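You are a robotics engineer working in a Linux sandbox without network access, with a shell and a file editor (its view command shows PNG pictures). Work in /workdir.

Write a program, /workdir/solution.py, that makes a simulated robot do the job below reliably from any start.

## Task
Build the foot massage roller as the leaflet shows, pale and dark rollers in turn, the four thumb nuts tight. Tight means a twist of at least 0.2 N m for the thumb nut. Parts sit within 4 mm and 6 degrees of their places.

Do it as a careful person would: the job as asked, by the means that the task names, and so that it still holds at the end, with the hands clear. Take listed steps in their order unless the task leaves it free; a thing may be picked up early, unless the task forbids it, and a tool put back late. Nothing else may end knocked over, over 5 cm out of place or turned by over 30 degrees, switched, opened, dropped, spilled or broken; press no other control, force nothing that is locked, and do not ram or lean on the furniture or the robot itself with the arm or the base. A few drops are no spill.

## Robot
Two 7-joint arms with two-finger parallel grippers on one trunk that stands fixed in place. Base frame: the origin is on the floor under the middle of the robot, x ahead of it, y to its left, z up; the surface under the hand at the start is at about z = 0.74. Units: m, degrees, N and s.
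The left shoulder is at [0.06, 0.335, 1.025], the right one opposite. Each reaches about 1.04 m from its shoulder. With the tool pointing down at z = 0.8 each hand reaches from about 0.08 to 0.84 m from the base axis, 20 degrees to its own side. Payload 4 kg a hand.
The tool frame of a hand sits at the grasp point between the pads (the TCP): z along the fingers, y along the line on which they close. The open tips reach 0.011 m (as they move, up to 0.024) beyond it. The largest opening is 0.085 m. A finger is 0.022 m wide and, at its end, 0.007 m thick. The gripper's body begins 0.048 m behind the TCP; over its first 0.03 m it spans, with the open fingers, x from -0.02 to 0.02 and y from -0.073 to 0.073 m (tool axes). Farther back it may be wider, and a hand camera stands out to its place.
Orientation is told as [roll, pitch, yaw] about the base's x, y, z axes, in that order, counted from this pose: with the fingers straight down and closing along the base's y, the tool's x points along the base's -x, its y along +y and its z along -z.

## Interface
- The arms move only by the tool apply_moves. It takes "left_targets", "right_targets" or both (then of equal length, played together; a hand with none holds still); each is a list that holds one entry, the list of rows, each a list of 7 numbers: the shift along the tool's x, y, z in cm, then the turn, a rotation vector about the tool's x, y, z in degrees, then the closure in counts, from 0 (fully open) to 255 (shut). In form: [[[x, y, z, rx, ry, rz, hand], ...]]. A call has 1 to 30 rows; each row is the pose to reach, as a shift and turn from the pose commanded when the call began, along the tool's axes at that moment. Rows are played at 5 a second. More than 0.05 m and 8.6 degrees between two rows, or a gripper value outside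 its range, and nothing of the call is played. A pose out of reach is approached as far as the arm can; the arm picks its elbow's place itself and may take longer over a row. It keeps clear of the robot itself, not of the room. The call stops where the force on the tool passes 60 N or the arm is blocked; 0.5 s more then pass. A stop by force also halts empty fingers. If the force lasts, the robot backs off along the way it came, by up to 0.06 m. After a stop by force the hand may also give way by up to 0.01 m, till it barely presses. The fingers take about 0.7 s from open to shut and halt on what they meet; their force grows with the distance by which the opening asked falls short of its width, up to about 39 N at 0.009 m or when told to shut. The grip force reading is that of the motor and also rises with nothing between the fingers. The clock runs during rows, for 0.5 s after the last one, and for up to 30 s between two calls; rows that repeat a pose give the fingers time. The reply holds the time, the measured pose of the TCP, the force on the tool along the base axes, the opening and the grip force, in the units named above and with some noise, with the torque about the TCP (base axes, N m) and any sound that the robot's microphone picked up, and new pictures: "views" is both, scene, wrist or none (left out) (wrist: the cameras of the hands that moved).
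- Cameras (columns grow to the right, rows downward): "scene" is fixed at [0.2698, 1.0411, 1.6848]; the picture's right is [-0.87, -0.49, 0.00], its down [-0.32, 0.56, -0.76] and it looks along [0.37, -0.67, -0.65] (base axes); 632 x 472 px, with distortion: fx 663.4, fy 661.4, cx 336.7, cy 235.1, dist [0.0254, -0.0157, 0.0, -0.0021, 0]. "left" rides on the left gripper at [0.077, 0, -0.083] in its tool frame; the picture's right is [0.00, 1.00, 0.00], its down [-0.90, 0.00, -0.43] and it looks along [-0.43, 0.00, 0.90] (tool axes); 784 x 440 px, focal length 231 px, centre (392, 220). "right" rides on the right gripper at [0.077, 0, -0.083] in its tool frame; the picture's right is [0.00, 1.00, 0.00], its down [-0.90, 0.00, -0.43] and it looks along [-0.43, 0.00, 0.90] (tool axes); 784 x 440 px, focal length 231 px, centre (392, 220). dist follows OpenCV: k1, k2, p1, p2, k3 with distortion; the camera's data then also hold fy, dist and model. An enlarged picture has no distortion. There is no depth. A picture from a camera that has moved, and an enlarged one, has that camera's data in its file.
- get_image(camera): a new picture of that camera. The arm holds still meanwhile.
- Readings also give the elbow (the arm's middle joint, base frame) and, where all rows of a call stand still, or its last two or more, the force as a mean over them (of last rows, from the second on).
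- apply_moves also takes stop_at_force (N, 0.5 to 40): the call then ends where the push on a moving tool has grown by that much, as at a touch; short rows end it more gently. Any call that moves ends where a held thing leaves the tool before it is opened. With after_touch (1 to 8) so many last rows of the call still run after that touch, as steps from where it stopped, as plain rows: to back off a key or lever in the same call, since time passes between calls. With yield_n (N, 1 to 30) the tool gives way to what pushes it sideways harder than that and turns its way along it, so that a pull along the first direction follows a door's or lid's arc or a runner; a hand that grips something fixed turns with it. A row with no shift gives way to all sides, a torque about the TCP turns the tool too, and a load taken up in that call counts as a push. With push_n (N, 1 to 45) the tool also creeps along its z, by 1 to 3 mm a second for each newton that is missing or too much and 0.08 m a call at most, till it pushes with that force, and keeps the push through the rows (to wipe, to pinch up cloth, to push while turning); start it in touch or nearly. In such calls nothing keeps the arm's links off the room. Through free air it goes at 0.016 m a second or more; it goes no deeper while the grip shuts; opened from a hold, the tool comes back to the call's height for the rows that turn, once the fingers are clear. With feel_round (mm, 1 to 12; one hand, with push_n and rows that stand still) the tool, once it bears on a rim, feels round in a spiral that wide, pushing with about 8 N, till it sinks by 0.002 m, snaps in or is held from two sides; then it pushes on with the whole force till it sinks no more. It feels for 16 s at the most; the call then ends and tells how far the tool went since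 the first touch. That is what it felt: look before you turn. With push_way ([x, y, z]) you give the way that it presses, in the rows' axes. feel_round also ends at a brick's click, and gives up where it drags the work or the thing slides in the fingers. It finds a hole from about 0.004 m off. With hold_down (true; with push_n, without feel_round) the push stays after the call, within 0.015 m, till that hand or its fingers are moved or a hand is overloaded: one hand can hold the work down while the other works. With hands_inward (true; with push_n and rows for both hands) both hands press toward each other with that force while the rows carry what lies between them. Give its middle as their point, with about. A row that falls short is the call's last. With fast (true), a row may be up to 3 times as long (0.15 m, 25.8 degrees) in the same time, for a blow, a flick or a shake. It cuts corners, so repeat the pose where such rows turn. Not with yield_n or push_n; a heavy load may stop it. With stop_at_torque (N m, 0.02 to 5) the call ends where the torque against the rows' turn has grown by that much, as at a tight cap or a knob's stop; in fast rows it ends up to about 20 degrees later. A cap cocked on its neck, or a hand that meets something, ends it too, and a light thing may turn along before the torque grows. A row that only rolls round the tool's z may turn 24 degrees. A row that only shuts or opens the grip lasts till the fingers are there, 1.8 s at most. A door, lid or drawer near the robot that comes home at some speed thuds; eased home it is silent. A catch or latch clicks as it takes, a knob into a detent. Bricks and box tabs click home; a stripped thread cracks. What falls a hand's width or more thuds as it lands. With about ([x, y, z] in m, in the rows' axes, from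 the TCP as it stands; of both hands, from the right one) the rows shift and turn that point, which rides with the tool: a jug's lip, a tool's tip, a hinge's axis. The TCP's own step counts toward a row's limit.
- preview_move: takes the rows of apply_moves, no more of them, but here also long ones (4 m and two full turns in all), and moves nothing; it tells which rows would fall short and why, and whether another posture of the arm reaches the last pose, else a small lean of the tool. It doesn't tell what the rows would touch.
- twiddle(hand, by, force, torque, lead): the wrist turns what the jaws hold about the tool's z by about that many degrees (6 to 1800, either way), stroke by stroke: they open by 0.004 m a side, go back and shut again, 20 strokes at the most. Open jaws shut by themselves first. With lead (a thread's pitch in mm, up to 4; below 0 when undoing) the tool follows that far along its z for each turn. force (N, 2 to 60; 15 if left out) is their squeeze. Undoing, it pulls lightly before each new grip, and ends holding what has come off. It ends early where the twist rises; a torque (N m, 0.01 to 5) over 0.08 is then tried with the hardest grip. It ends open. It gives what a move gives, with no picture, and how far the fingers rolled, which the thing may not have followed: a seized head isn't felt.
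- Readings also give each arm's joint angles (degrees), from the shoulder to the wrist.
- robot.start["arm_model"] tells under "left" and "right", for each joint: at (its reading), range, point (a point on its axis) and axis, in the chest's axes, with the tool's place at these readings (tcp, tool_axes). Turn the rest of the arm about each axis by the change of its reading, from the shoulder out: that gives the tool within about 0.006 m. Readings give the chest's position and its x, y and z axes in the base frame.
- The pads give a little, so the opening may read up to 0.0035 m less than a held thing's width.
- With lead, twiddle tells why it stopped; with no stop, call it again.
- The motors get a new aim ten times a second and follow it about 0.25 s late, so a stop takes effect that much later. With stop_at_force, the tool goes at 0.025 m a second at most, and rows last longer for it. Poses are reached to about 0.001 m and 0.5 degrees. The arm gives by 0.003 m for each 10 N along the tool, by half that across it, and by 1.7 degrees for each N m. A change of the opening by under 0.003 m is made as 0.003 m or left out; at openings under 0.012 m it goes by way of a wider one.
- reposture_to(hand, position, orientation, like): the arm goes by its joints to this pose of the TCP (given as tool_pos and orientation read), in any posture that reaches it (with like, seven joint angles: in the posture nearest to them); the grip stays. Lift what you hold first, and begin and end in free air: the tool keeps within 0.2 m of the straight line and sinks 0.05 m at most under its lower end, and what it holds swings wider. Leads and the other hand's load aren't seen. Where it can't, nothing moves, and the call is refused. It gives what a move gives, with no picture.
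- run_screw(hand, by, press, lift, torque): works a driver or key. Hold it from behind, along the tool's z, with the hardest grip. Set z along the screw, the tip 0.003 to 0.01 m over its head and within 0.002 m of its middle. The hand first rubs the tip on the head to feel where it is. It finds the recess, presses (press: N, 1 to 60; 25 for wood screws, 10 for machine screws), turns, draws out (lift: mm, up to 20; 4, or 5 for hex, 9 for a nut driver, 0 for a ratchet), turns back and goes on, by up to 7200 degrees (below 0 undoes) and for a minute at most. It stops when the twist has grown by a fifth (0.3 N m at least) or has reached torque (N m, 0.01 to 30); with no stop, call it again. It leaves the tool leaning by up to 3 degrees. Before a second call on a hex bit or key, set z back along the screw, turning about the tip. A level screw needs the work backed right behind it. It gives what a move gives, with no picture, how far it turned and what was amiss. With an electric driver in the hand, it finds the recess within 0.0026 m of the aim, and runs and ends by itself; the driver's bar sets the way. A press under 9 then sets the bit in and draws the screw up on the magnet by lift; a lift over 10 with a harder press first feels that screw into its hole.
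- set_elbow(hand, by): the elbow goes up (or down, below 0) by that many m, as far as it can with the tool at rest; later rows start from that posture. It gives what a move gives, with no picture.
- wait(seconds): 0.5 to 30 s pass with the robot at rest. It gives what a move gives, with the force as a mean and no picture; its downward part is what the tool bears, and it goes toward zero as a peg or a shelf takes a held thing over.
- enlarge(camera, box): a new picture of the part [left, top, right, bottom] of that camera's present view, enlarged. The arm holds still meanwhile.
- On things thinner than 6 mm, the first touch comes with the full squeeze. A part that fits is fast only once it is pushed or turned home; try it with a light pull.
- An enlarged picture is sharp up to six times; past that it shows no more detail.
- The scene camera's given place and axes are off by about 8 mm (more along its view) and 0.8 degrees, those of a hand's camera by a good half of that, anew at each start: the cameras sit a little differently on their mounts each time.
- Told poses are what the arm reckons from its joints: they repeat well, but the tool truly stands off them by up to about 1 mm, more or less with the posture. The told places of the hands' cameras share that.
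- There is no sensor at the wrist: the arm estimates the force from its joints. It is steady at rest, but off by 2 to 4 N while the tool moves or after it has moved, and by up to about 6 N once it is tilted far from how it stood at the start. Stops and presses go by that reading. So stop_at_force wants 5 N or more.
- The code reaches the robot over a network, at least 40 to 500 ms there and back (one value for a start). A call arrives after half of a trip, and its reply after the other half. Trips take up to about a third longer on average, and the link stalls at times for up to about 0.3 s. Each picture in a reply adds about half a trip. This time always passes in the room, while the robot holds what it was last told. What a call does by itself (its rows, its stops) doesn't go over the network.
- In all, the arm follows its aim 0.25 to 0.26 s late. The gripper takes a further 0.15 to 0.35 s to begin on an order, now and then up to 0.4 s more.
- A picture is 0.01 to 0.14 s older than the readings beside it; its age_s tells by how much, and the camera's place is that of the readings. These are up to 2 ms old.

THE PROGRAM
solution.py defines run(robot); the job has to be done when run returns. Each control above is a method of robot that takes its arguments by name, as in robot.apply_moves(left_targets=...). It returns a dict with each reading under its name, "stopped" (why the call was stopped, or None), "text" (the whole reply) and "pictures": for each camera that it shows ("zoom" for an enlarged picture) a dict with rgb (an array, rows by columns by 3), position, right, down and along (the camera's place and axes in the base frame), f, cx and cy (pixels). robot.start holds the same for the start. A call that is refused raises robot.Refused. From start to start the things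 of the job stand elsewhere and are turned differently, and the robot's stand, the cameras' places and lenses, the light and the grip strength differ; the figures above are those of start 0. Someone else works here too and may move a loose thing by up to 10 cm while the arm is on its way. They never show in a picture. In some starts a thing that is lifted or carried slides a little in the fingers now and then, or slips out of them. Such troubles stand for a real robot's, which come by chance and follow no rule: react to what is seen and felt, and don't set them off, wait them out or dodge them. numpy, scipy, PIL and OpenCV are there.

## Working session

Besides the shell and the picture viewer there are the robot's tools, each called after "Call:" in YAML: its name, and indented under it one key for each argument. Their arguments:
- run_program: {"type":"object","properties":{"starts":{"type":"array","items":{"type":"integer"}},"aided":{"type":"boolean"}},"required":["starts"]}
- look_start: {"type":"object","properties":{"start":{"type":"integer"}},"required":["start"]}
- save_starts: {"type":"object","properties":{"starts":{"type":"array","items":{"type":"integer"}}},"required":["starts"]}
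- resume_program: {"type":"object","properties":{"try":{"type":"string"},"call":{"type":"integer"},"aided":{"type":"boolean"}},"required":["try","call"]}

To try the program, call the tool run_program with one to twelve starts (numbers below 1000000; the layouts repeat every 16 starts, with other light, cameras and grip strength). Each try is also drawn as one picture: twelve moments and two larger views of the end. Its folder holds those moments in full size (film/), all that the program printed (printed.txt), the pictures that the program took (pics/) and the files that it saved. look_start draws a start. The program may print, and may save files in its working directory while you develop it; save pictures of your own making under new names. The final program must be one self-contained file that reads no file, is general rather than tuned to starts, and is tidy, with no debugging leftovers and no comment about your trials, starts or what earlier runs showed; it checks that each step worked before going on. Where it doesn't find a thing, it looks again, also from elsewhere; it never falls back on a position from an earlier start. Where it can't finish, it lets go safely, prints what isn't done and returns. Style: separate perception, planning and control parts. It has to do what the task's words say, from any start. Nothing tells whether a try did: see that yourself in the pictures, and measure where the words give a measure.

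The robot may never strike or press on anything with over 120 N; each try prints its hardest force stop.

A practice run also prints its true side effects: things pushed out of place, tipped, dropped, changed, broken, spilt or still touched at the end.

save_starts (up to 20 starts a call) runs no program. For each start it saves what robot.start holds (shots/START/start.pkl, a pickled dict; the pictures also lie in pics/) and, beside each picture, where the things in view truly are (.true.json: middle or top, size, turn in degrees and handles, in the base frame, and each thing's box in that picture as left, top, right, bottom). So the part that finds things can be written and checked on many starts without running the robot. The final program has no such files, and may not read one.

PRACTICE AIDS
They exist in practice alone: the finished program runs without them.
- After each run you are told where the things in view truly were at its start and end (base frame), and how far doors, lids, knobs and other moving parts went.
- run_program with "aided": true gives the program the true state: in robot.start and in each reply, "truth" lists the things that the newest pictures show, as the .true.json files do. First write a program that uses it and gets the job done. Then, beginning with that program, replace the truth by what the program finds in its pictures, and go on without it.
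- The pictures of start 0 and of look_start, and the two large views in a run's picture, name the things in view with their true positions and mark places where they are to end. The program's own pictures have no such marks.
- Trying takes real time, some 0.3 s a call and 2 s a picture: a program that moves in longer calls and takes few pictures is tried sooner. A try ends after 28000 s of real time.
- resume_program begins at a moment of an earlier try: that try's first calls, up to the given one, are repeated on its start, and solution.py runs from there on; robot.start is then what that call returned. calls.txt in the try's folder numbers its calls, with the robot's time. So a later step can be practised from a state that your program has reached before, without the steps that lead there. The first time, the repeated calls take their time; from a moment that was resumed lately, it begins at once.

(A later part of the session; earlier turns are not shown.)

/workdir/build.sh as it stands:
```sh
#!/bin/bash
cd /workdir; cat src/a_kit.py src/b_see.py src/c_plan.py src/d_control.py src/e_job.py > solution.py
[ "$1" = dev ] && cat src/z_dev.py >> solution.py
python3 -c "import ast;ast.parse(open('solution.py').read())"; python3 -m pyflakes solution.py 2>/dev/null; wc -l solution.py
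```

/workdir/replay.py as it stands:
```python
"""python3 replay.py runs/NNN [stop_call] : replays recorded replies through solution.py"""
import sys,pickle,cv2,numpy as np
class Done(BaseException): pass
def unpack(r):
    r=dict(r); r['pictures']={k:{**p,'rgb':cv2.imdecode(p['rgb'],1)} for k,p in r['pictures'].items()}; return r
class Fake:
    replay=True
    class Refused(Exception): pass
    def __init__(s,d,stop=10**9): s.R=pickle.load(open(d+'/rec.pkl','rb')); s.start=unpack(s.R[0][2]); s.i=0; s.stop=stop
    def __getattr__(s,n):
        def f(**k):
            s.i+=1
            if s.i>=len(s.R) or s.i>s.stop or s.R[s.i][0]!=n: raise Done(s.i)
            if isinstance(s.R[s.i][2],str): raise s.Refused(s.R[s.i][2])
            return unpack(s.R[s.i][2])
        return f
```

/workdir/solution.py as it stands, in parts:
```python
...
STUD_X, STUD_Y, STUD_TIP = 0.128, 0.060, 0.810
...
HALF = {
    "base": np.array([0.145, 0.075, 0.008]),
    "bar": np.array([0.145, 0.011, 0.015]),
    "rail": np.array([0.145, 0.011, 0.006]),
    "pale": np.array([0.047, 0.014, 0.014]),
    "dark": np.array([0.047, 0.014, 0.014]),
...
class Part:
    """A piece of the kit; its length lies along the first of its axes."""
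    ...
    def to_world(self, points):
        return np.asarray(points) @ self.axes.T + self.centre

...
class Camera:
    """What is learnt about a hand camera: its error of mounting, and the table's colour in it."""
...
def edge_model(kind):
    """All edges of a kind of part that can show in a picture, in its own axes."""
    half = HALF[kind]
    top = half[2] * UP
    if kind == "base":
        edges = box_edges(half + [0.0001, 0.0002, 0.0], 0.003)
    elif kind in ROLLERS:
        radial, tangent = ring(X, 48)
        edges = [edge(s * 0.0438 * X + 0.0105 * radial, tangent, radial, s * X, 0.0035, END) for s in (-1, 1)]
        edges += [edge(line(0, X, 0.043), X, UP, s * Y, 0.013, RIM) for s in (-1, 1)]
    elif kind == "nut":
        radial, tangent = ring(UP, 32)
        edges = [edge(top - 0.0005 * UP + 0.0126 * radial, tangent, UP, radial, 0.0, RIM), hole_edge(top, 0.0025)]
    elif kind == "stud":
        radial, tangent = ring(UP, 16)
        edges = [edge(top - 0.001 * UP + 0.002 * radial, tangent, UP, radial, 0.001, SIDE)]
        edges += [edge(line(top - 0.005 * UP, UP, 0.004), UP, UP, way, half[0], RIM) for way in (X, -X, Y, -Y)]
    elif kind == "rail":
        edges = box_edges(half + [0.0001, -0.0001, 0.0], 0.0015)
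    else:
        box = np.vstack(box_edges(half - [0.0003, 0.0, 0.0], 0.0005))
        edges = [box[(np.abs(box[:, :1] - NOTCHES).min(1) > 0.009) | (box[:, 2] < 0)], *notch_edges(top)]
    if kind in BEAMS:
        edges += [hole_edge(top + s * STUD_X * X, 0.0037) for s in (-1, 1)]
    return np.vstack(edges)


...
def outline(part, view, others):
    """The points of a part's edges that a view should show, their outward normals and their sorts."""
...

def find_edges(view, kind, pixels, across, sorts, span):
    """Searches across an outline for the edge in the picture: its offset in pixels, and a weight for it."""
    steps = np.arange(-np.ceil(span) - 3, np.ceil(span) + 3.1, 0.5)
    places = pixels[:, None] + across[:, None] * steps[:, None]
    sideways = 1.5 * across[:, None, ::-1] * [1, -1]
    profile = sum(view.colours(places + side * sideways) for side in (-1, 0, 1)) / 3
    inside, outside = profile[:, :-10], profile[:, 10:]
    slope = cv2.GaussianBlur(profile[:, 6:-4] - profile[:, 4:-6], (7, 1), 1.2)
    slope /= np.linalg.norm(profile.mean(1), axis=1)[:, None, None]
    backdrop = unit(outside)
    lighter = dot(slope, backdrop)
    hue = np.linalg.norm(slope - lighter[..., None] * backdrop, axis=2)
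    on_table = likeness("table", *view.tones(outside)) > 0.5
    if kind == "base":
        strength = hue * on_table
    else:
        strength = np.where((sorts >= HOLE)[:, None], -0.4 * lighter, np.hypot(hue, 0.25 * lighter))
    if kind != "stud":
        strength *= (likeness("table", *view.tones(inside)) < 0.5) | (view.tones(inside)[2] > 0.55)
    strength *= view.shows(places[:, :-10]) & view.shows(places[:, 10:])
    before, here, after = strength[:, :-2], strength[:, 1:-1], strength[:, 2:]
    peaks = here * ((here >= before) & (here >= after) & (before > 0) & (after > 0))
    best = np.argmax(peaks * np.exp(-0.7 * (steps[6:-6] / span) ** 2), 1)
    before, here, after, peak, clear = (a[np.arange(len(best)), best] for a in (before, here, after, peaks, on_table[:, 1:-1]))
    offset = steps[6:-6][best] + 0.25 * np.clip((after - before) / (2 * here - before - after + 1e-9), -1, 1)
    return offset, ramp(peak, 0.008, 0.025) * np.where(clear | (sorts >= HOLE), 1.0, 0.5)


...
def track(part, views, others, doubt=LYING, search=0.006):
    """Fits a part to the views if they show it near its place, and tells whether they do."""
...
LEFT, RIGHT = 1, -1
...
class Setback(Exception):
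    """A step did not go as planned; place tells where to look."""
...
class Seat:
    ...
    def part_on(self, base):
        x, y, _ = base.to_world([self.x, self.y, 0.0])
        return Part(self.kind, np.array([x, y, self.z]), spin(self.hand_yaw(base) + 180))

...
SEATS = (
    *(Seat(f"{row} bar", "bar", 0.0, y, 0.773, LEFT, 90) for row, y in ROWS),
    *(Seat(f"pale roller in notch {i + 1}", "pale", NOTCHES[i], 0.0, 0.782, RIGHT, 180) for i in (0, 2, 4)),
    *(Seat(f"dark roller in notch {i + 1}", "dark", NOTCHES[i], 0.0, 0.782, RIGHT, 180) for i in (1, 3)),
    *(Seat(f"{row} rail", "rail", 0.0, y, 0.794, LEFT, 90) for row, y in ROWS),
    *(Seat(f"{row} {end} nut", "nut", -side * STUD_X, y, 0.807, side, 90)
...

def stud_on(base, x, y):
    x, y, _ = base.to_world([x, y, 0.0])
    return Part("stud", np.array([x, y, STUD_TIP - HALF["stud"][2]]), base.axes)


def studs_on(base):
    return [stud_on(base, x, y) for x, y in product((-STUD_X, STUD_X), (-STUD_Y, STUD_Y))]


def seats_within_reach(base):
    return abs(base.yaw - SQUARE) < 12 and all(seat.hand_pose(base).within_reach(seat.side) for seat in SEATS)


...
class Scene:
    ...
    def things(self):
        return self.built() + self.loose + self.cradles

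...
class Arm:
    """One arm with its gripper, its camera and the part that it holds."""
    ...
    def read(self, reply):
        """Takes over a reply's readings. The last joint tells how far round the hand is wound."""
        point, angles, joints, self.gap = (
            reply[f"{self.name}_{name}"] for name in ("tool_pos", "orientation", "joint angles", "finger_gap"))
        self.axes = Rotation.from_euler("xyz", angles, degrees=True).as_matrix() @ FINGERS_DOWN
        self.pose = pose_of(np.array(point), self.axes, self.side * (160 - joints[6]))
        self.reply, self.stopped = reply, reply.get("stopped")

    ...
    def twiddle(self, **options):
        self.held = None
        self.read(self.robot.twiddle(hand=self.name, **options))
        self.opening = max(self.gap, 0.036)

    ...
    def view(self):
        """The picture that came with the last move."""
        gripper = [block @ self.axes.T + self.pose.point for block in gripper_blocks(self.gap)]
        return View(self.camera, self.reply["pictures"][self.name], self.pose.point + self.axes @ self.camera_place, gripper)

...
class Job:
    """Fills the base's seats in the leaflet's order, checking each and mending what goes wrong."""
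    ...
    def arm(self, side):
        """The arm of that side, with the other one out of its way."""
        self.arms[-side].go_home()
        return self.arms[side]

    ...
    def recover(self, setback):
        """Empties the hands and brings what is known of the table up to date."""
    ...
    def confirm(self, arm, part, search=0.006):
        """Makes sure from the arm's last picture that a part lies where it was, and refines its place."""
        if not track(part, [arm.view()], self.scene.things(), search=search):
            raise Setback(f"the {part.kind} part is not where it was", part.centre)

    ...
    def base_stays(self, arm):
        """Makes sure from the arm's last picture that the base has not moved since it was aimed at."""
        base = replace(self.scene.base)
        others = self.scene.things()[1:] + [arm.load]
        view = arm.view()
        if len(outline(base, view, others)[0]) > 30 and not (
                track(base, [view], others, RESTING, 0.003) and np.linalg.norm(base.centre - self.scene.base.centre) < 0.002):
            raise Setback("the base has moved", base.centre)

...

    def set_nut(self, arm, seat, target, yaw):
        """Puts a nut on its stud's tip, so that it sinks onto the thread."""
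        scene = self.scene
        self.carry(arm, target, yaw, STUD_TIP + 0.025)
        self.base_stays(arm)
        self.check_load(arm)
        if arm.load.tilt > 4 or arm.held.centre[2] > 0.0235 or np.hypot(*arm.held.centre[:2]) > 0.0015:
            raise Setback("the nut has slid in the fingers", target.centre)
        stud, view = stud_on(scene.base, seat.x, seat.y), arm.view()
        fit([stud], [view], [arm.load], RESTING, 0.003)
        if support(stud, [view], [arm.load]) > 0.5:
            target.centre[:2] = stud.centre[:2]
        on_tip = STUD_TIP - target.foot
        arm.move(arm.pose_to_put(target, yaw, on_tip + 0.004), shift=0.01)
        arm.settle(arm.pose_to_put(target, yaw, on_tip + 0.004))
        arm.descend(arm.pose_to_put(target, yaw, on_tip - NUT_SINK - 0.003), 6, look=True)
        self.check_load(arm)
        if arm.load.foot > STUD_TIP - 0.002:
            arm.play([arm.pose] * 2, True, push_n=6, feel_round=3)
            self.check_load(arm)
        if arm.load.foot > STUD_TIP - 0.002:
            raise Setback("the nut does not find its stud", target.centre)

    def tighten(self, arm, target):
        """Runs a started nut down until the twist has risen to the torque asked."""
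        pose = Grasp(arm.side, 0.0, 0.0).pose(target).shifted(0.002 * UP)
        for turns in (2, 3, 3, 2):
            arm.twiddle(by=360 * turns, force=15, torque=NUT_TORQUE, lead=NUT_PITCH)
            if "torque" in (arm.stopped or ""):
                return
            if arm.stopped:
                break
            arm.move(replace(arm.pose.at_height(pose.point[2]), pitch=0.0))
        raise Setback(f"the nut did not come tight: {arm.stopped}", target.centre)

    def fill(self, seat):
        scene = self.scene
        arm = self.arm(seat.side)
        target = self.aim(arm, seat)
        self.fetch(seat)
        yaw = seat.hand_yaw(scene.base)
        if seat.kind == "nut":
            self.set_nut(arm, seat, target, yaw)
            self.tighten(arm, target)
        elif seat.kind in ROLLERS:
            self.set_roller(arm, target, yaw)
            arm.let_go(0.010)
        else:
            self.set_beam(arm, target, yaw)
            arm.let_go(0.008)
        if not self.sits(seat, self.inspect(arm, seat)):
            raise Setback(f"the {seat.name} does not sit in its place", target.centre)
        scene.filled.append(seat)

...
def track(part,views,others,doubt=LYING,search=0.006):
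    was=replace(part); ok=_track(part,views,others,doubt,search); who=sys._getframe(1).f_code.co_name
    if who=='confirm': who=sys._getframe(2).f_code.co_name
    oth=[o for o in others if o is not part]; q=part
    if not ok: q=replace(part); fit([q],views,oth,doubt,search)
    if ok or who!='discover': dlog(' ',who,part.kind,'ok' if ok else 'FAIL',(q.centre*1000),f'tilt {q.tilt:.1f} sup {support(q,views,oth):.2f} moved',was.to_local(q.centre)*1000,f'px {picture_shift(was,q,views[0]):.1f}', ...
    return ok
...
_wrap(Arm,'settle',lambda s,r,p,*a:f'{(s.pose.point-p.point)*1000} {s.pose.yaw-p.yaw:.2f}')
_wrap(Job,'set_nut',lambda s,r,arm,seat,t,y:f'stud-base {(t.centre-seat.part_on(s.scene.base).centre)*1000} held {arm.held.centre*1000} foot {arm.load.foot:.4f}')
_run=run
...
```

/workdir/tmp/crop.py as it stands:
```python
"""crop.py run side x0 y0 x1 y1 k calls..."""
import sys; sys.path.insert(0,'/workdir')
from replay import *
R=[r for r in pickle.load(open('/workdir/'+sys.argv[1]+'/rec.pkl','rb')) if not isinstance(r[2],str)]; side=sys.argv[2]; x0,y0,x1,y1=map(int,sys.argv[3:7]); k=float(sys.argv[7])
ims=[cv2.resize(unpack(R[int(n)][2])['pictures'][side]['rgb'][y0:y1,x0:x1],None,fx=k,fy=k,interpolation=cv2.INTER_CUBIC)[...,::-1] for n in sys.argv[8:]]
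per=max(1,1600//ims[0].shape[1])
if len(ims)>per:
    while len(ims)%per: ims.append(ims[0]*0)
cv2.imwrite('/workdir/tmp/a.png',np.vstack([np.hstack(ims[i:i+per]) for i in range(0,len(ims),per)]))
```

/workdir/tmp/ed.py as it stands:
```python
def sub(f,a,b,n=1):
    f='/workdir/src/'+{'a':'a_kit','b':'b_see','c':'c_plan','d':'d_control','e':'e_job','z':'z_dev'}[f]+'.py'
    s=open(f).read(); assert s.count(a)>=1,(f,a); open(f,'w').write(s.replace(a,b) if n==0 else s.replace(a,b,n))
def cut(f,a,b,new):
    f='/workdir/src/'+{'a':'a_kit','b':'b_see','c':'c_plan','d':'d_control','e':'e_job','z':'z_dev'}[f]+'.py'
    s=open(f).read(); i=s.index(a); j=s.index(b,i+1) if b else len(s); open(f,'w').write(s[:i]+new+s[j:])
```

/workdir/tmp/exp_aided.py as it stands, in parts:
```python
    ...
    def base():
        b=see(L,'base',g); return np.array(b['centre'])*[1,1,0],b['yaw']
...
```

Call:
run_program:
  starts: [128,130,133,139]
  aided: true

```text
start 128: the program ran to its end; ended at 287 s after 136 calls; force stops 0; side effects: none; picture: runs/013_start128/film.png
truly, at the start (base frame, m): roller base middle [0.767, 0.057, 0.775], turned -82.0 degrees; notched bar middle [0.675, 0.272, 0.755], turned -2.0 degrees; top rail middle [0.735, 0.387, 0.746], turned 1.0 degrees; notched bar middle [0.678, 0.333, 0.755], turned -1.0 degrees; top rail middle [0.72, 0.475, 0.746], turned -10.0 degrees; ribbed roller middle [0.714, -0.171, 0.762], turned -68.0 degrees; studded roller middle [0.771, -0.31, 0.762], turned -68.0 degrees; ribbed roller middle [0.733, -0.217, 0.762], turned -68.0 degrees; studded roller middle [0.789, -0.356, 0.762], turned -68.0 degrees; ribbed roller middle [0.752, -0.264, 0.762], turned -68.0 degrees; thumb nut middle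 [0.594, 0.151, 0.747], turned -168.0 degrees; thumb nut middle [0.632, 0.067, 0.747], turned 177.0 degrees; thumb nut middle [0.604, 0.01, 0.747], turned -162.0 degrees; thumb nut middle [0.545, 0.075, 0.747], turned -159.0 degrees; roller rest middle [0.752, -0.264, 0.746], turned -68.0 degrees
truly, at the end (base frame, m): roller base middle [0.649, 0.05, 0.775], turned -90.0 degrees; notched bar middle [0.71, 0.05, 0.773], turned -90.0 degrees; top rail middle [0.735, 0.387, 0.746], turned 1.0 degrees; notched bar middle [0.588, 0.049, 0.773], turned -90.0 degrees; top rail middle [0.72, 0.475, 0.746], turned -10.0 degrees; ribbed roller middle [0.716, -0.171, 0.762], turned -68.0 degrees; studded roller middle [0.771, -0.31, 0.762], turned -68.0 degrees; ribbed roller middle [0.733, -0.217, 0.762], turned -68.0 degrees; studded roller middle [0.789, -0.356, 0.762], turned -68.0 degrees; ribbed roller middle [0.752, -0.264, 0.762], turned -68.0 degrees; thumb nut middle [0.54, 0.151, 0.747], turned -167.0 degrees; thumb nut middle [0.54, -0.039, 0.747], turned 177.0 degrees; thumb nut middle [0.54, 0.01, 0.747], turned -162.0 degrees; thumb nut middle [0.545, 0.075, 0.747], turned -159.0 degrees; roller rest middle [0.752, -0.264, 0.746], turned -68.0 degrees
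pale roller in notch 1: the pale part slipped out
Not done: pale roller in notch 1, pale roller in notch 3, pale roller in notch 5, dark roller in notch 2, dark roller in notch 4, far rail, near rail, far left nut, near left nut, far right nut, near right nut.
clock 287 calls 136 cpu 31

start 130: the program ran to its end; ended at 162 s after 66 calls; force stops 0; side effects: none; picture: runs/013_start130/film.png
truly, at the start (base frame, m): roller base middle [0.801, 0.067, 0.775], turned -93.0 degrees; notched bar middle [0.716, 0.252, 0.755], turned 3.0 degrees; top rail middle [0.783, 0.382, 0.746], turned -1.0 degrees; notched bar middle [0.709, 0.316, 0.755], turned -7.0 degrees; top rail middle [0.745, 0.483, 0.746], turned -1.0 degrees; ribbed roller middle [0.752, -0.16, 0.762], turned -89.0 degrees; studded roller middle [0.755, -0.31, 0.762], turned -89.0 degrees; ribbed roller middle [0.753, -0.21, 0.762], turned -89.0 degrees; studded roller middle [0.755, -0.36, 0.762], turned -89.0 degrees; ribbed roller middle [0.754, -0.26, 0.762], turned -89.0 degrees; thumb nut middle [0.668, 0.07, 0.747], turned -172.0 degrees; thumb nut middle [0.676, -0.025, 0.747], turned 175.0 degrees; thumb nut middle [0.616, 0.017, 0.747], turned 154.0 degrees; thumb nut middle [0.612, -0.054, 0.747], turned -148.0 degrees
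truly, at the end (base frame, m): roller base middle [0.801, 0.067, 0.775], turned -93.0 degrees; notched bar middle [0.716, 0.252, 0.755], turned 3.0 degrees; top rail middle [0.783, 0.382, 0.746], turned -1.0 degrees; notched bar middle [0.709, 0.316, 0.755], turned -7.0 degrees; top rail middle [0.745, 0.483, 0.746], turned -1.0 degrees; ribbed roller middle [0.752, -0.16, 0.762], turned -89.0 degrees; studded roller middle [0.755, -0.31, 0.762], turned -89.0 degrees; ribbed roller middle [0.753, -0.21, 0.762], turned -89.0 degrees; studded roller middle [0.755, -0.36, 0.762], turned -89.0 degrees; ribbed roller middle [0.754, -0.26, 0.762], turned -89.0 degrees; thumb nut middle [0.54, 0.07, 0.747], turned -172.0 degrees; thumb nut middle [0.541, 0.019, 0.747], turned 153.0 degrees; thumb nut middle [0.54, -0.049, 0.747], turned -148.0 degrees; roller rest middle [0.754, -0.26, 0.746], turned -89.0 degrees
far bar: the nut part is not where it was
Not done: far bar, near bar, pale roller in notch 1, pale roller in notch 3, pale roller in notch 5, dark roller in notch 2, dark roller in notch 4, far rail, near rail, far left nut, near left nut, far right nut, near right nut.
clock 162 calls 66 cpu 30

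start 133: the program ran to its end; ended at 104 s after 30 calls; force stops 0; side effects: none; picture: runs/013_start133/film.png
truly, at the start (base frame, m): roller base middle [0.795, 0.071, 0.775], turned -102.0 degrees; notched bar middle [0.75, 0.263, 0.755], turned 1.0 degrees; top rail middle [0.77, 0.366, 0.746], turned 2.0 degrees; notched bar middle [0.703, 0.305, 0.755], turned 0.0 degrees; top rail middle [0.736, 0.453, 0.746], turned 11.0 degrees; ribbed roller middle [0.708, -0.159, 0.762], turned -75.0 degrees; studded roller middle [0.746, -0.304, 0.762], turned -75.0 degrees; ribbed roller middle [0.721, -0.208, 0.762], turned -75.0 degrees; studded roller middle [0.759, -0.353, 0.762], turned -75.0 degrees; ribbed roller middle [0.733, -0.256, 0.762], turned -75.0 degrees; thumb nut middle [0.626, 0.203, 0.747], turned 156.0 degrees; thumb nut middle [0.643, 0.134, 0.747], turned -163.0 degrees; thumb nut middle [0.608, 0.019, 0.747], turned -163.0 degrees; thumb nut middle [0.563, 0.077, 0.747], turned 164.0 degrees; roller rest middle [0.733, -0.256, 0.746], turned -75.0 degrees
truly, at the end (base frame, m): roller base middle [0.795, 0.071, 0.775], turned -102.0 degrees; notched bar middle [0.75, 0.263, 0.755], turned 1.0 degrees; top rail middle [0.77, 0.366, 0.746], turned 2.0 degrees; notched bar middle [0.703, 0.305, 0.755], turned 0.0 degrees; top rail middle [0.736, 0.453, 0.746], turned 11.0 degrees; ribbed roller middle [0.708, -0.159, 0.762], turned -75.0 degrees; studded roller middle [0.746, -0.304, 0.762], turned -75.0 degrees; ribbed roller middle [0.721, -0.208, 0.762], turned -75.0 degrees; studded roller middle [0.759, -0.353, 0.762], turned -75.0 degrees; ribbed roller middle [0.733, -0.256, 0.762], turned -75.0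 degrees; thumb nut middle [0.626, 0.203, 0.747], turned 156.0 degrees; thumb nut middle [0.643, 0.134, 0.747], turned -163.0 degrees; thumb nut middle [0.608, 0.019, 0.747], turned -163.0 degrees; thumb nut middle [0.531, 0.142, 0.747], turned 164.0 degrees; roller rest middle [0.733, -0.256, 0.746], turned -75.0 degrees
far bar: the nut part is not where it was
Not done: far bar, near bar, pale roller in notch 1, pale roller in notch 3, pale roller in notch 5, dark roller in notch 2, dark roller in notch 4, far rail, near rail, far left nut, near left nut, far right nut, near right nut.
clock 104 calls 30 cpu 28

start 139: the program ran to its end; ended at 114 s after 39 calls; force stops 0; side effects: none; picture: runs/013_start139/film.png
truly, at the start (base frame, m): roller base middle [0.78, 0.067, 0.775], turned -84.0 degrees; notched bar middle [0.741, 0.266, 0.755], turned 2.0 degrees; top rail middle [0.742, 0.38, 0.746], turned -2.0 degrees; notched bar middle [0.697, 0.315, 0.755], turned 0.0 degrees; top rail middle [0.805, 0.443, 0.746], turned -7.0 degrees; ribbed roller middle [0.714, -0.157, 0.762], turned -120.0 degrees; studded roller middle [0.64, -0.287, 0.762], turned -120.0 degrees; ribbed roller middle [0.69, -0.2, 0.762], turned -120.0 degrees; studded roller middle [0.616, -0.33, 0.762], turned -120.0 degrees; ribbed roller middle [0.665, -0.243, 0.762], turned -120.0 degrees; thumb nut middle [0.577, 0.164, 0.747], turned -158.0 degrees; thumb nut middle [0.607, 0.089, 0.747], turned -155.0 degrees; thumb nut middle [0.662, 0.048, 0.747], turned 176.0 degrees; thumb nut middle [0.579, 0.003, 0.747], turned 169.0 degrees; roller rest middle [0.665, -0.243, 0.746], turned -120.0 degrees
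truly, at the end (base frame, m): roller base middle [0.78, 0.067, 0.775], turned -84.0 degrees; notched bar middle [0.741, 0.266, 0.755], turned 2.0 degrees; top rail middle [0.742, 0.38, 0.746], turned -2.0 degrees; notched bar middle [0.697, 0.315, 0.755], turned 0.0 degrees; top rail middle [0.805, 0.443, 0.746], turned -7.0 degrees; ribbed roller middle [0.714, -0.157, 0.762], turned -120.0 degrees; studded roller middle [0.64, -0.287, 0.762], turned -120.0 degrees; ribbed roller middle [0.69, -0.2, 0.762], turned -120.0 degrees; studded roller middle [0.616, -0.33, 0.762], turned -120.0 degrees; ribbed roller middle [0.665, -0.243, 0.762], turned -120.0 degrees; thumb nut middle [0.561, 0.25, 0.747], turned -129.0 degrees; thumb nut middle [0.607, 0.089, 0.747], turned -155.0 degrees; thumb nut middle [0.662, 0.048, 0.747], turned 176.0 degrees; thumb nut middle [0.532, 0.069, 0.747], turned 159.0 degrees; roller rest middle [0.665, -0.243, 0.746], turned -120.0 degrees
far bar: the nut part is not where it was
Not done: far bar, near bar, pale roller in notch 1, pale roller in notch 3, pale roller in notch 5, dark roller in notch 2, dark roller in notch 4, far rail, near rail, far left nut, near left nut, far right nut, near right nut.
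clock 114 calls 39 cpu 28
```

```bash
cd /workdir && for s in 128 130 133 139; do echo == $s; tail -n 7 runs/013_start$s/log.txt | cut -c1-180; done
```

```text
== 128
#126 t272   pick pale ok [ 714.8 -171.6  762. ] tilt 0.0 sup 0.74 moved [ 0.5 -0.4  0. ] px 0.7 err[ 0.8 -0.6  0. ] dyaw 0.2 truetilt 0
#127 t274   pick pale ok [ 714.9 -171.8  762. ] tilt 0.0 sup 0.59 moved [-0.  -0.2  0. ] px 0.2 err[ 0.9 -0.8  0. ] dyaw 0.4 truetilt 0
#128 t276     apply_m {'stop_at_force': 12} z 0.7805 F [-0.7, 1.4, 2.7] gap 0.042 
#128 t276   pick pale ok [ 715.8 -172.3  762. ] tilt 0.0 sup 0.62 moved [ 0.7 -0.8  0. ] px 1.9 err[ 1.8 -1.3  0. ] dyaw 0.7 truetilt 0
#131 t279    settle [ 0.2 -0.3  0.7] -0.13
#132 t281   pick pale ok [ 715.2 -173.6  762. ] tilt 0.0 sup 0.58 moved [-1.2 -1.   0. ] px 2.7 err[ 1.2 -0.6 -1. ] dyaw 1.4 truetilt 1
#133 t282     apply_m {} z 0.849 F [-1.5, -1.0, 1.5] gap 0.0 stopped in row 5 (right hand): the held thing left the tool;
== 130
#56 t139   pick nut ok [667.8  70.4 747. ] tilt 0.0 sup 0.97 moved [-0.1  0.4 -0. ] px 0.8 err[-0.2  0.4 -0. ] dyaw 0.0 truetilt 1
#56 t139 put_down left nut[540.  70. 747.] 0
#58 t143   check_load nut ok [540.2  68.7 759. ] tilt 0.6 sup 0.94 moved [0.  0.  0.2] px 0.4 err[-0.8  0.7 -0. ] dyaw 0.0 truetilt 0
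#59 t145     apply_m {'stop_at_force': 9} z 0.7676 F [-1.6, -2.9, 2.5] gap 0.0255 
#60 t146 pick nut[676.3 -25.3 747. ] -0 Grasp(side=-1, yaw=np.float64(-90.0), pitch=0.0, shift=0.0, spare=0.014)
#63 t154   pick nut ok [676.3 -24.8 747. ] tilt 0.0 sup 1.00 moved [0.1 0.5 0. ] px 0.6 err[ 0.3  0.2 -0. ] dyaw 0.0 truetilt 0
#64 t156   pick nut FAIL [676.3 -24.8 747. ] tilt 0.0 sup 0.00 moved [0. 0. 0.] px 0.0 err[ -0.7 -61.8  -0. ] dyaw 0.0 truetilt 0
== 133
#26 t70   discover nut ok [643.1 134.2 745.9] tilt 1.1 sup 0.96 moved [ 0.1  1.2 -1.1] px 1.2 err[ 0.1  0.2 -1.1] dyaw 0.0 truetilt 0
#26 t70   discover nut ok [643.4 134.3 747. ] tilt 0.0 sup 0.94 moved [ 0.3  0.1 -0. ] px 0.2 err[ 0.4  0.3 -0. ] dyaw 0.0 truetilt 0
#26 t70   discover nut ok [607.8  18.9 745.7] tilt 1.8 sup 0.94 moved [-1.2  1.9 -1.3] px 1.3 err[-0.2 -0.1 -1.3] dyaw 0.0 truetilt 0
#26 t70   discover nut ok [608.4  18.5 747. ] tilt 0.0 sup 0.93 moved [ 0.6 -0.4 -0. ] px 0.6 err[ 0.4 -0.5 -0. ] dyaw 0.0 truetilt 0
#26 t70 pick nut[562.7  77.8 747. ] 0 Grasp(side=1, yaw=np.float64(120.0), pitch=0.0, shift=0.0, spare=0.014)
#27 t97   pick nut ok [563.2  77.4 747. ] tilt 0.0 sup 1.00 moved [ 0.5 -0.4  0. ] px 0.7 err[0.2 0.4 0. ] dyaw 0.0 truetilt 0
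#28 t98   pick nut FAIL [563.2  77.4 747. ] tilt 0.0 sup 0.00 moved [0. 0. 0.] px 0.0 err[ 32.2 -64.6   0. ] dyaw 0.0 truetilt 0
== 139
#30 t99   pick nut ok [576.1 163.6 747. ] tilt 0.0 sup 0.85 moved [-0.1 -0.2 -0. ] px 0.5 err[-0.9 -0.4 -0. ] dyaw 0.0 truetilt 1
#30 t99 put_down left nut[560. 250. 747.] 0
#32 t101   check_load nut FAIL [561.2 250.7 759.2] tilt 0.3 sup 0.94 moved [0.1 0.2 0.2] px 0.4 err[-0.8 -0.3  0.2] dyaw 0.0 truetilt 1
#33 t103     apply_m {'stop_at_force': 9} z 0.7668 F [1.3, 0.4, 0.6] gap 0.0255 
#34 t104 pick nut[578.8   2.5 747. ] 0 Grasp(side=1, yaw=np.float64(120.0), pitch=0.0, shift=0.0, spare=0.014)
#36 t108   pick nut ok [578.5   2.1 747. ] tilt 0.0 sup 1.00 moved [-0.3 -0.4  0. ] px 0.5 err[-0.5 -0.9  0. ] dyaw 0.0 truetilt 0
#37 t110   pick nut FAIL [578.5   2.1 747. ] tilt 0.0 sup 0.00 moved [0. 0. 0.] px 0.0 err[ 42.5 -60.9   0. ] dyaw 0.0 truetilt 0
```

```bash
cd /workdir && cat > tmp/resume.py <<'E'
"""resume.py run call : appends to solution.py the job's state at that call (a 'fill' or 'recover' line of log.txt)"""
import sys,base64,zlib; sys.path.insert(0,'/workdir')
from replay import *
import os
run,N=sys.argv[1],int(sys.argv[2]); f=f'/workdir/{run}/snap{N}.txt'
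if not os.path.exists(f):
    G={'__name__':'sol'}; exec(open(f'/workdir/{run}/solution.py').read(),G); snap={}
    def hook(name):
        f0=getattr(G['Job'],name)
        def g(self,*a):
            if G['NOW']['n']==N and not snap:
                s=self.scene; P=lambda p:p and dict(vars(p))
                snap.update(base=P(s.base),filled=[x.name for x in s.filled],loose=[P(p) for p in s.loose],cradles=[P(p) for p in s.cradles],room=s.room,
                  arms={k:dict(camera=dict(vars(v.camera)),place=v.camera_place,opening=v.opening,held=P(v.held)) for k,v in self.arms.items()},setback=(str(a[0]),a[0].place) if name=='recover' else None)
                raise Done()
            return f0(self,*a)
        setattr(G['Job'],name,g)
    hook('fill'); hook('recover')
    import io,contextlib
    with contextlib.redirect_stdout(io.StringIO()): G['run'](Fake(f'/workdir/{run}',N))
    assert snap; open(f,'w').write(base64.b64encode(zlib.compress(pickle.dumps(snap))).decode())
open('/workdir/solution.py','a').write(f'''
import base64,zlib
SNAP=pickle.loads(zlib.decompress(base64.b64decode("{open(f).read()}")))
def _arm_init(self,robot,side):
    a=SNAP['arms'][side]; self.robot,self.side,self.name=robot,side,"left" if side==LEFT else "right"
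    self.camera=Camera(); vars(self.camera).update(a['camera']); self.held=a['held'] and Part(**a['held']); self.opening=a['opening']; self.camera_place=a['place']; self.read(robot.start)
Arm.__init__=_arm_init; Arm.get_ready=lambda s:None
_survey=Job.survey
def _first(self,*a,**k):
    Job.survey=_survey; s=self.scene; s.base=SNAP['base'] and Part(**SNAP['base']); s.filled=[x for x in SEATS if x.name in SNAP['filled']]
    s.loose=[Part(**p) for p in SNAP['loose']]; s.cradles=[Part(**p) for p in SNAP['cradles']]; s.room=SNAP['room']
    if SNAP['setback']: self.recover(Setback(*SNAP['setback']))
Job.survey=_first
''')
E
./build.sh dev && echo "ATTEMPTS=2" >> solution.py && python3 tmp/resume.py runs/012_start128 245 && sed -n 244,247p runs/012_start128/calls.txt | cut -c1-150
```

```text
1441 solution.py
244 476.0 s apply_moves
245 477.2 s apply_moves
246 479.2 s apply_moves
247 481.1 s apply_moves
```

Call:
resume_program:
  try: "012_start128"
  call: 245
  aided: true

```text
start 128: the program ran to its end; ended at 784 s after 62 calls; force stops 0; side effects: none; picture: runs/014_start128/film.png
truly, at the start (base frame, m): roller base middle [0.767, 0.057, 0.775], turned -82.0 degrees; notched bar middle [0.675, 0.272, 0.755], turned -2.0 degrees; top rail middle [0.735, 0.387, 0.746], turned 1.0 degrees; notched bar middle [0.678, 0.333, 0.755], turned -1.0 degrees; top rail middle [0.72, 0.475, 0.746], turned -10.0 degrees; ribbed roller middle [0.714, -0.171, 0.762], turned -68.0 degrees; studded roller middle [0.771, -0.31, 0.762], turned -68.0 degrees; ribbed roller middle [0.733, -0.217, 0.762], turned -68.0 degrees; studded roller middle [0.789, -0.356, 0.762], turned -68.0 degrees; ribbed roller middle [0.752, -0.264, 0.762], turned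 -68.0 degrees; thumb nut middle [0.594, 0.151, 0.747], turned -168.0 degrees; thumb nut middle [0.632, 0.067, 0.747], turned 177.0 degrees; thumb nut middle [0.604, 0.01, 0.747], turned -162.0 degrees; thumb nut middle [0.545, 0.075, 0.747], turned -159.0 degrees; roller rest middle [0.752, -0.264, 0.746], turned -68.0 degrees
truly, at the end (base frame, m): roller base middle [0.65, 0.049, 0.775], turned -91.0 degrees; notched bar middle [0.71, 0.049, 0.773], turned -91.0 degrees; top rail middle [0.711, 0.047, 0.794], turned -91.0 degrees; notched bar middle [0.591, 0.048, 0.773], turned -91.0 degrees; top rail middle [0.59, 0.048, 0.794], turned -91.0 degrees; ribbed roller middle [0.651, 0.148, 0.782], turned -89.0 degrees; studded roller middle [0.651, 0.099, 0.782], turned -90.0 degrees; ribbed roller middle [0.65, 0.048, 0.782], turned -90.0 degrees; studded roller middle [0.65, -0.001, 0.782], turned -90.0 degrees; ribbed roller middle [0.649, -0.052, 0.782], turned -90.0 degrees; thumb nut middle [0.711, 0.176, 0.807], turned 89.0 degrees; thumb nut middle [0.54, -0.038, 0.747], turned 177.0 degrees; thumb nut middle [0.54, 0.01, 0.747], turned -162.0 degrees; thumb nut middle [0.545, 0.075, 0.747], turned -159.0 degrees; roller rest middle [0.752, -0.264, 0.746], turned -68.0 degrees
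near left nut: the nut part is not where it was
near left nut: the nut part is not where it was
Not done: near left nut, far right nut, near right nut.
clock 784 calls 62 cpu 3
```

```bash
cd /workdir && cut -c1-260 runs/014_start128/log.txt; cat runs/014_start128/printed.txt | head
```

```text
#0 t0 fill near rail
#2 t480   inspect base ok [650.2  47.2 750. ] tilt 0.0 sup 1.00 moved [ 0.6 -0.8 -0. ] px 0.9 err[ 0.2 -1.8  0. ] dyaw 0.4 truetilt 0
#2 t480 pick rail[720.7 474.3 746. ] -10 Grasp(side=1, yaw=np.float64(169.66630172583527), pitch=25.0, shift=0.0, spare=0.014)
#3 t484   pick rail ok [720.5 474.7 746. ] tilt 0.0 sup 1.00 moved [-0.2  0.5 -0. ] px 0.4 err[ 0.5 -0.3 -0. ] dyaw -0.4 truetilt 0
#4 t486   pick rail ok [720.3 475.1 746. ] tilt 0.0 sup 1.00 moved [-0.3  0.3  0. ] px 0.9 err[ 0.3  0.1 -0. ] dyaw -0.3 truetilt 0
#5 t487     apply_m {'stop_at_force': 12} z 0.7685 F [-0.7, 1.3, 1.2] gap 0.0367 
#5 t487   pick rail ok [720.1 475.  746. ] tilt 0.0 sup 1.00 moved [-0.2 -0.1  0. ] px 0.5 err[ 0.1  0.  -0. ] dyaw -0.4 truetilt 0
#5 t487    settle [-0.3  0.   0.1] 0.06
#6 t489   pick rail ok [720.  474.4 746. ] tilt 0.0 sup 0.96 moved [ 0.  -0.6  0. ] px 1.5 err[ 0.  -0.6 -0. ] dyaw -0.4 truetilt 0
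#8 t495   check_load rail ok [591.6  47.9 836.3] tilt 0.7 sup 0.87 moved [ 0.7 -0.1  0.5] px 3.2 err[ 0.6 -0.1  4.3] dyaw -0.3 truetilt 2
#9 t496   check_load rail ok [589.9  47.4 820.4] tilt 0.6 sup 0.85 moved [0.5 0.1 0. ] px 0.2 err[-0.1 -0.6  3.4] dyaw 0.2 truetilt 1
#12 t499    settle [-0.1  0.2 -0.2] -0.03
#13 t501     apply_m {'stop_at_force': 9} z 0.8272 F [0.3, 0.7, 0.6] gap 0.022 stopped in row 7 (left hand): the force on the tool changed 
#14 t502     apply_m {'stop_at_force': 9} z 0.8272 F [0.2, 0.2, 0.5] gap 0.022 stopped in row 3 (left hand): the force on the tool changed 
#15 t508     apply_m {'push_n': 6} z 0.8269 F [-0.4, 0.4, 5.3] gap 0.022 
#16 t515     apply_m {'push_n': 6} z 0.8269 F [-0.4, -0.3, 5.3] gap 0.022 
#17 t522     apply_m {'push_n': 6} z 0.8191 F [-0.2, -0.3, 5.9] gap 0.022 
#21 t528   inspect base ok [650.2  47.1 750. ] tilt 0.0 sup 1.00 moved [ 0.1  0.1 -0. ] px 0.2 err[ 0.2 -1.9  0. ] dyaw 0.4 truetilt 0
#21 t528   sits rail ok [590.3  47.7 792.3] tilt 0.6 sup 0.89 moved [ 0.   0.1 -1.7] px 0.5 err[ 0.3 -0.3 -1.7] dyaw 0.3 truetilt 0
#21 t528 fill far left nut
#23 t532   inspect base ok [650.3  48.2 750. ] tilt 0.0 sup 1.00 moved [-1.1  0.  -0. ] px 11.4 err[ 0.3 -0.8  0. ] dyaw 0.5 truetilt 0
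#23 t532 pick nut[540. 150. 747.] 0 Grasp(side=1, yaw=np.float64(165.0), pitch=0.0, shift=0.0, spare=0.014)
#24 t535   pick nut ok [540.2 149.1 747. ] tilt 0.0 sup 1.00 moved [ 0.2 -0.9  0. ] px 1.0 err[ 0.2 -0.9  0. ] dyaw 0.0 truetilt 0
#25 t537   pick nut ok [540.3 149.3 747. ] tilt 0.0 sup 1.00 moved [ 0.2  0.2 -0. ] px 0.4 err[ 0.3 -0.7 -0. ] dyaw 0.0 truetilt 0
#26 t538     apply_m {'stop_at_force': 12} z 0.7668 F [-0.2, -2.5, -1.0] gap 0.0396 
#26 t538   pick nut ok [540.4 149.5 747. ] tilt 0.0 sup 1.00 moved [ 0.   0.3 -0. ] px 0.5 err[ 0.4 -0.5 -0. ] dyaw 0.0 truetilt 0
#29 t541    settle [0.5 0.6 0.4] 0.30
#30 t542   pick nut ok [540.5 149.5 747. ] tilt 0.0 sup 0.96 moved [0.1 0.  0. ] px 0.2 err[ 0.5 -1.5 -0. ] dyaw 0.0 truetilt 1
#32 t547   check_load nut ok [711.6 174.1 841.1] tilt 0.5 sup 0.74 moved [ 0.2 -0.  -0.2] px 1.0 err[ 0.6 -0.9  0.1] dyaw 0.0 truetilt 1
#35 t550    settle [0.3 0.1 1.2] 0.04
#36 t552     apply_m {'stop_at_force': 6} z 0.8333 F [-0.4, -0.9, 0.3] gap 0.026 stopped in row 3 (left hand): the force on the tool changed 
#37 t552     apply_m {'stop_at_force': 6} z 0.8333 F [-2.2, -0.4, 3.7] gap 0.026 
#37 t552   check_load nut ok [711.1 175.3 812.5] tilt 0.9 sup 0.91 moved [ 0.3 -0.1 -0.4] px 1.2 err[ 0.1 -0.7 -0.5] dyaw 0.0 truetilt 0
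#37 t552    set_nut stud-base [-0.  0.  0.] held [-0.3  0.4 20.4] foot 0.8058
#38 t612     twiddle {'hand': 'left', 'by': 720, 'force': 15, 'torque': 0.45, 'lead': 1.0} z 0.8312 F [-0.4, -1.4, 0.0] gap 0.0387  fingers rolled: 720.0 strokes: 6
#40 t675     twiddle {'hand': 'left', 'by': 1080, 'force': 15, 'torque': 0.45, 'lead': 1.0} z 0.8272 F [0.4, -1.6, -1.6] gap 0.0385  fingers rolled: 810.0 strokes: 6
#42 t743     twiddle {'hand': 'left', 'by': 1080, 'force': 15, 'torque': 0.45, 'lead': 1.0} z 0.8275 F [1.2, -1.2, -2.4] gap 0.0392 the twist at the wrist rose to the torque asked for fingers rolled: 655.0 strokes: 6
#45 t748   inspect base ok [650.3  48.2 750. ] tilt 0.0 sup 1.00 moved [ 0. -0. -0.] px 0.9 err[ 0.3 -0.8  0. ] dyaw 0.4 truetilt 0
#45 t748   sits nut ok [711.6 175.2 806.9] tilt 0.3 sup 0.83 moved [ 0.4 -0.1 -0.1] px 0.9 err[ 0.6 -0.8 -0.1] dyaw 0.0 truetilt 0
#45 t748 fill near left nut
#47 t752   inspect base ok [650.5  47.9 750. ] tilt 0.0 sup 1.00 moved [ 0.4  0.3 -0. ] px 4.0 err[ 0.5 -1.1  0. ] dyaw 0.4 truetilt 0
#47 t752 pick nut[545.3  74.7 747. ] -0 Grasp(side=1, yaw=np.float64(180.0), pitch=0.0, shift=0.0, spare=0.014)
#48 t755   pick nut ok [545.4  73.8 747. ] tilt 0.0 sup 1.00 moved [ 0.1 -0.8 -0. ] px 1.0 err[ 0.4 -1.2  0. ] dyaw 0.0 truetilt 0
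#49 t757   pick nut ok [545.3  74.2 747. ] tilt 0.0 sup 1.00 moved [-0.1  0.4 -0. ] px 0.7 err[ 0.3 -0.8  0. ] dyaw 0.0 truetilt 0
#50 t759     apply_m {'stop_at_force': 12} z 0.7671 F [-0.6, -0.2, 0.6] gap 0.0405 
#50 t759   pick nut FAIL [545.6  74.  747. ] tilt 0.0 sup 0.75 moved [ 0.3 -0.2 -0. ] px 0.6 err[ 0.6 -1.   0. ] dyaw 0.0 truetilt 0
#50 t759 recover the nut part is not where it was
#55 t768   look_around nut ok [545.4  74.  747. ] tilt 0.0 sup 1.00 moved [ 0.1 -0.3 -0. ] px 0.2 err[ 0.4 -1.  -0. ] dyaw 0.0 truetilt 0
#55 t768   look_around nut ok [541.    9.3 747. ] tilt 0.0 sup 0.98 moved [ 1.  -0.7 -0. ] px 1.0 err[ 1.  -0.7 -0. ] dyaw 0.0 truetilt 0
#55 t768   look_around nut ok [540.8 -38.9 747. ] tilt 0.0 sup 0.97 moved [ 0.8  1.1 -0. ] px 1.1 err[ 0.8 -0.9 -0. ] dyaw 0.0 truetilt 0
#55 t768   look_around base ok [650.4  46.9 750. ] tilt 0.0 sup 1.00 moved [ 1.  -0.1 -0. ] px 0.9 err[ 0.4 -2.1  0. ] dyaw 0.3 truetilt 0
#55 t768 fill near left nut
#57 t773   inspect base ok [650.5  47.9 750. ] tilt 0.0 sup 1.00 moved [-1.   0.1 -0. ] px 9.4 err[ 0.5 -1.1  0. ] dyaw 0.5 truetilt 0
#57 t773 pick nut[545.4  74.  747. ] -0 Grasp(side=1, yaw=np.float64(180.0), pitch=0.0, shift=0.0, spare=0.014)
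#58 t776   pick nut ok [545.1  74.  747. ] tilt 0.0 sup 1.00 moved [-0.2  0.1  0. ] px 0.3 err[ 0.1 -1.  -0. ] dyaw 0.0 truetilt 0
#59 t778   pick nut ok [545.3  74.4 747. ] tilt 0.0 sup 1.00 moved [ 0.1  0.3 -0. ] px 0.6 err[ 0.3 -0.6 -0. ] dyaw 0.0 truetilt 0
#60 t780     apply_m {'stop_at_force': 12} z 0.7674 F [1.0, -1.5, -0.9] gap 0.0392 
#60 t780   pick nut FAIL [545.5  74.1 747. ] tilt 0.0 sup 0.75 moved [ 0.3 -0.3 -0. ] px 0.7 err[ 0.5 -0.9 -0. ] dyaw 0.0 truetilt 0
near left nut: the nut part is not where it was
near left nut: the nut part is not where it was
Not done: near left nut, far right nut, near right nut.
clock 784 calls 62 cpu 3
```

```bash
cd /workdir && python3 tmp/crop.py runs/014_start128 left 272 130 512 330 1.6 26 32 37 45 49 50 60
```

```text
(no output)
```

View /workdir/tmp/a.png

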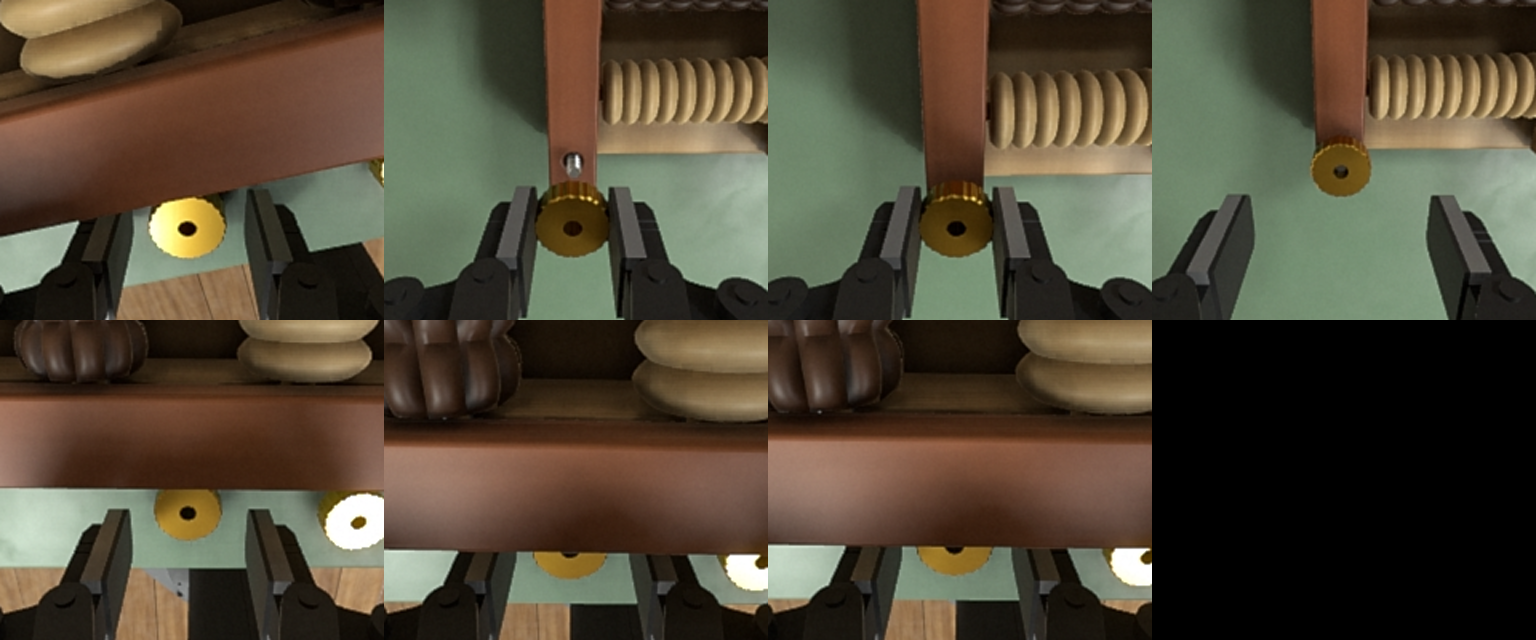

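```bash
cd /workdir/tmp && python3 - <<'E'
from ed import *
sub('b','def find_edges(','''def in_sight(part, view, others):
    return len(outline(part, view, others)[0]) > 24


def find_edges(''')
sub('e','''        if not track(part, [arm.view()], self.scene.things(), search=search):
            raise Setback(f"the {part.kind} part is not''','''        view, others = arm.view(), self.scene.things()
        if in_sight(part, view, others) and not track(part, [view], others, search=search):
            raise Setback(f"the {part.kind} part is not''')
sub('e','if len(outline(base, view, others)[0]) > 30 and not (','if in_sight(base, view, others) and not (')
cut('e','        stud, view = stud_on(','        on_tip =','')
sub('e','def set_nut(self, arm, seat, target, yaw):','def set_nut(self, arm, target, yaw):')
sub('e','self.set_nut(arm, seat, target, yaw)','self.set_nut(arm, target, yaw)')
sub('e','''thread."""
        scene = self.scene
''','''thread."""
''')
cut('b','    elif kind == "stud":','    elif kind == "rail":','')
sub('b','''    if kind != "stud":
        strength *= (likeness''','''    strength *= (likeness''')
cut('c','def stud_on(','def seats_within','''def studs_on(base):
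    return [Part("stud", base.to_world([x, y, STUD_TIP - HALF["stud"][2] - base.centre[2]]), base.axes)
            for x, y in product((-STUD_X, STUD_X), (-STUD_Y, STUD_Y))]


''')
sub('z',"lambda s,r,arm,seat,t,y:f'stud-base {(t.centre-seat.part_on(s.scene.base).centre)*1000} held","lambda s,r,arm,t,y:f'held")
sub('e','for turns in (2, 3, 3, 2):\n            arm.twiddle(by=360 * turns,','for _ in range(5):\n            arm.twiddle(by=1080,')
E
cd ..; ./build.sh dev && echo "ATTEMPTS=4" >> solution.py
```

```text
1432 solution.py
```

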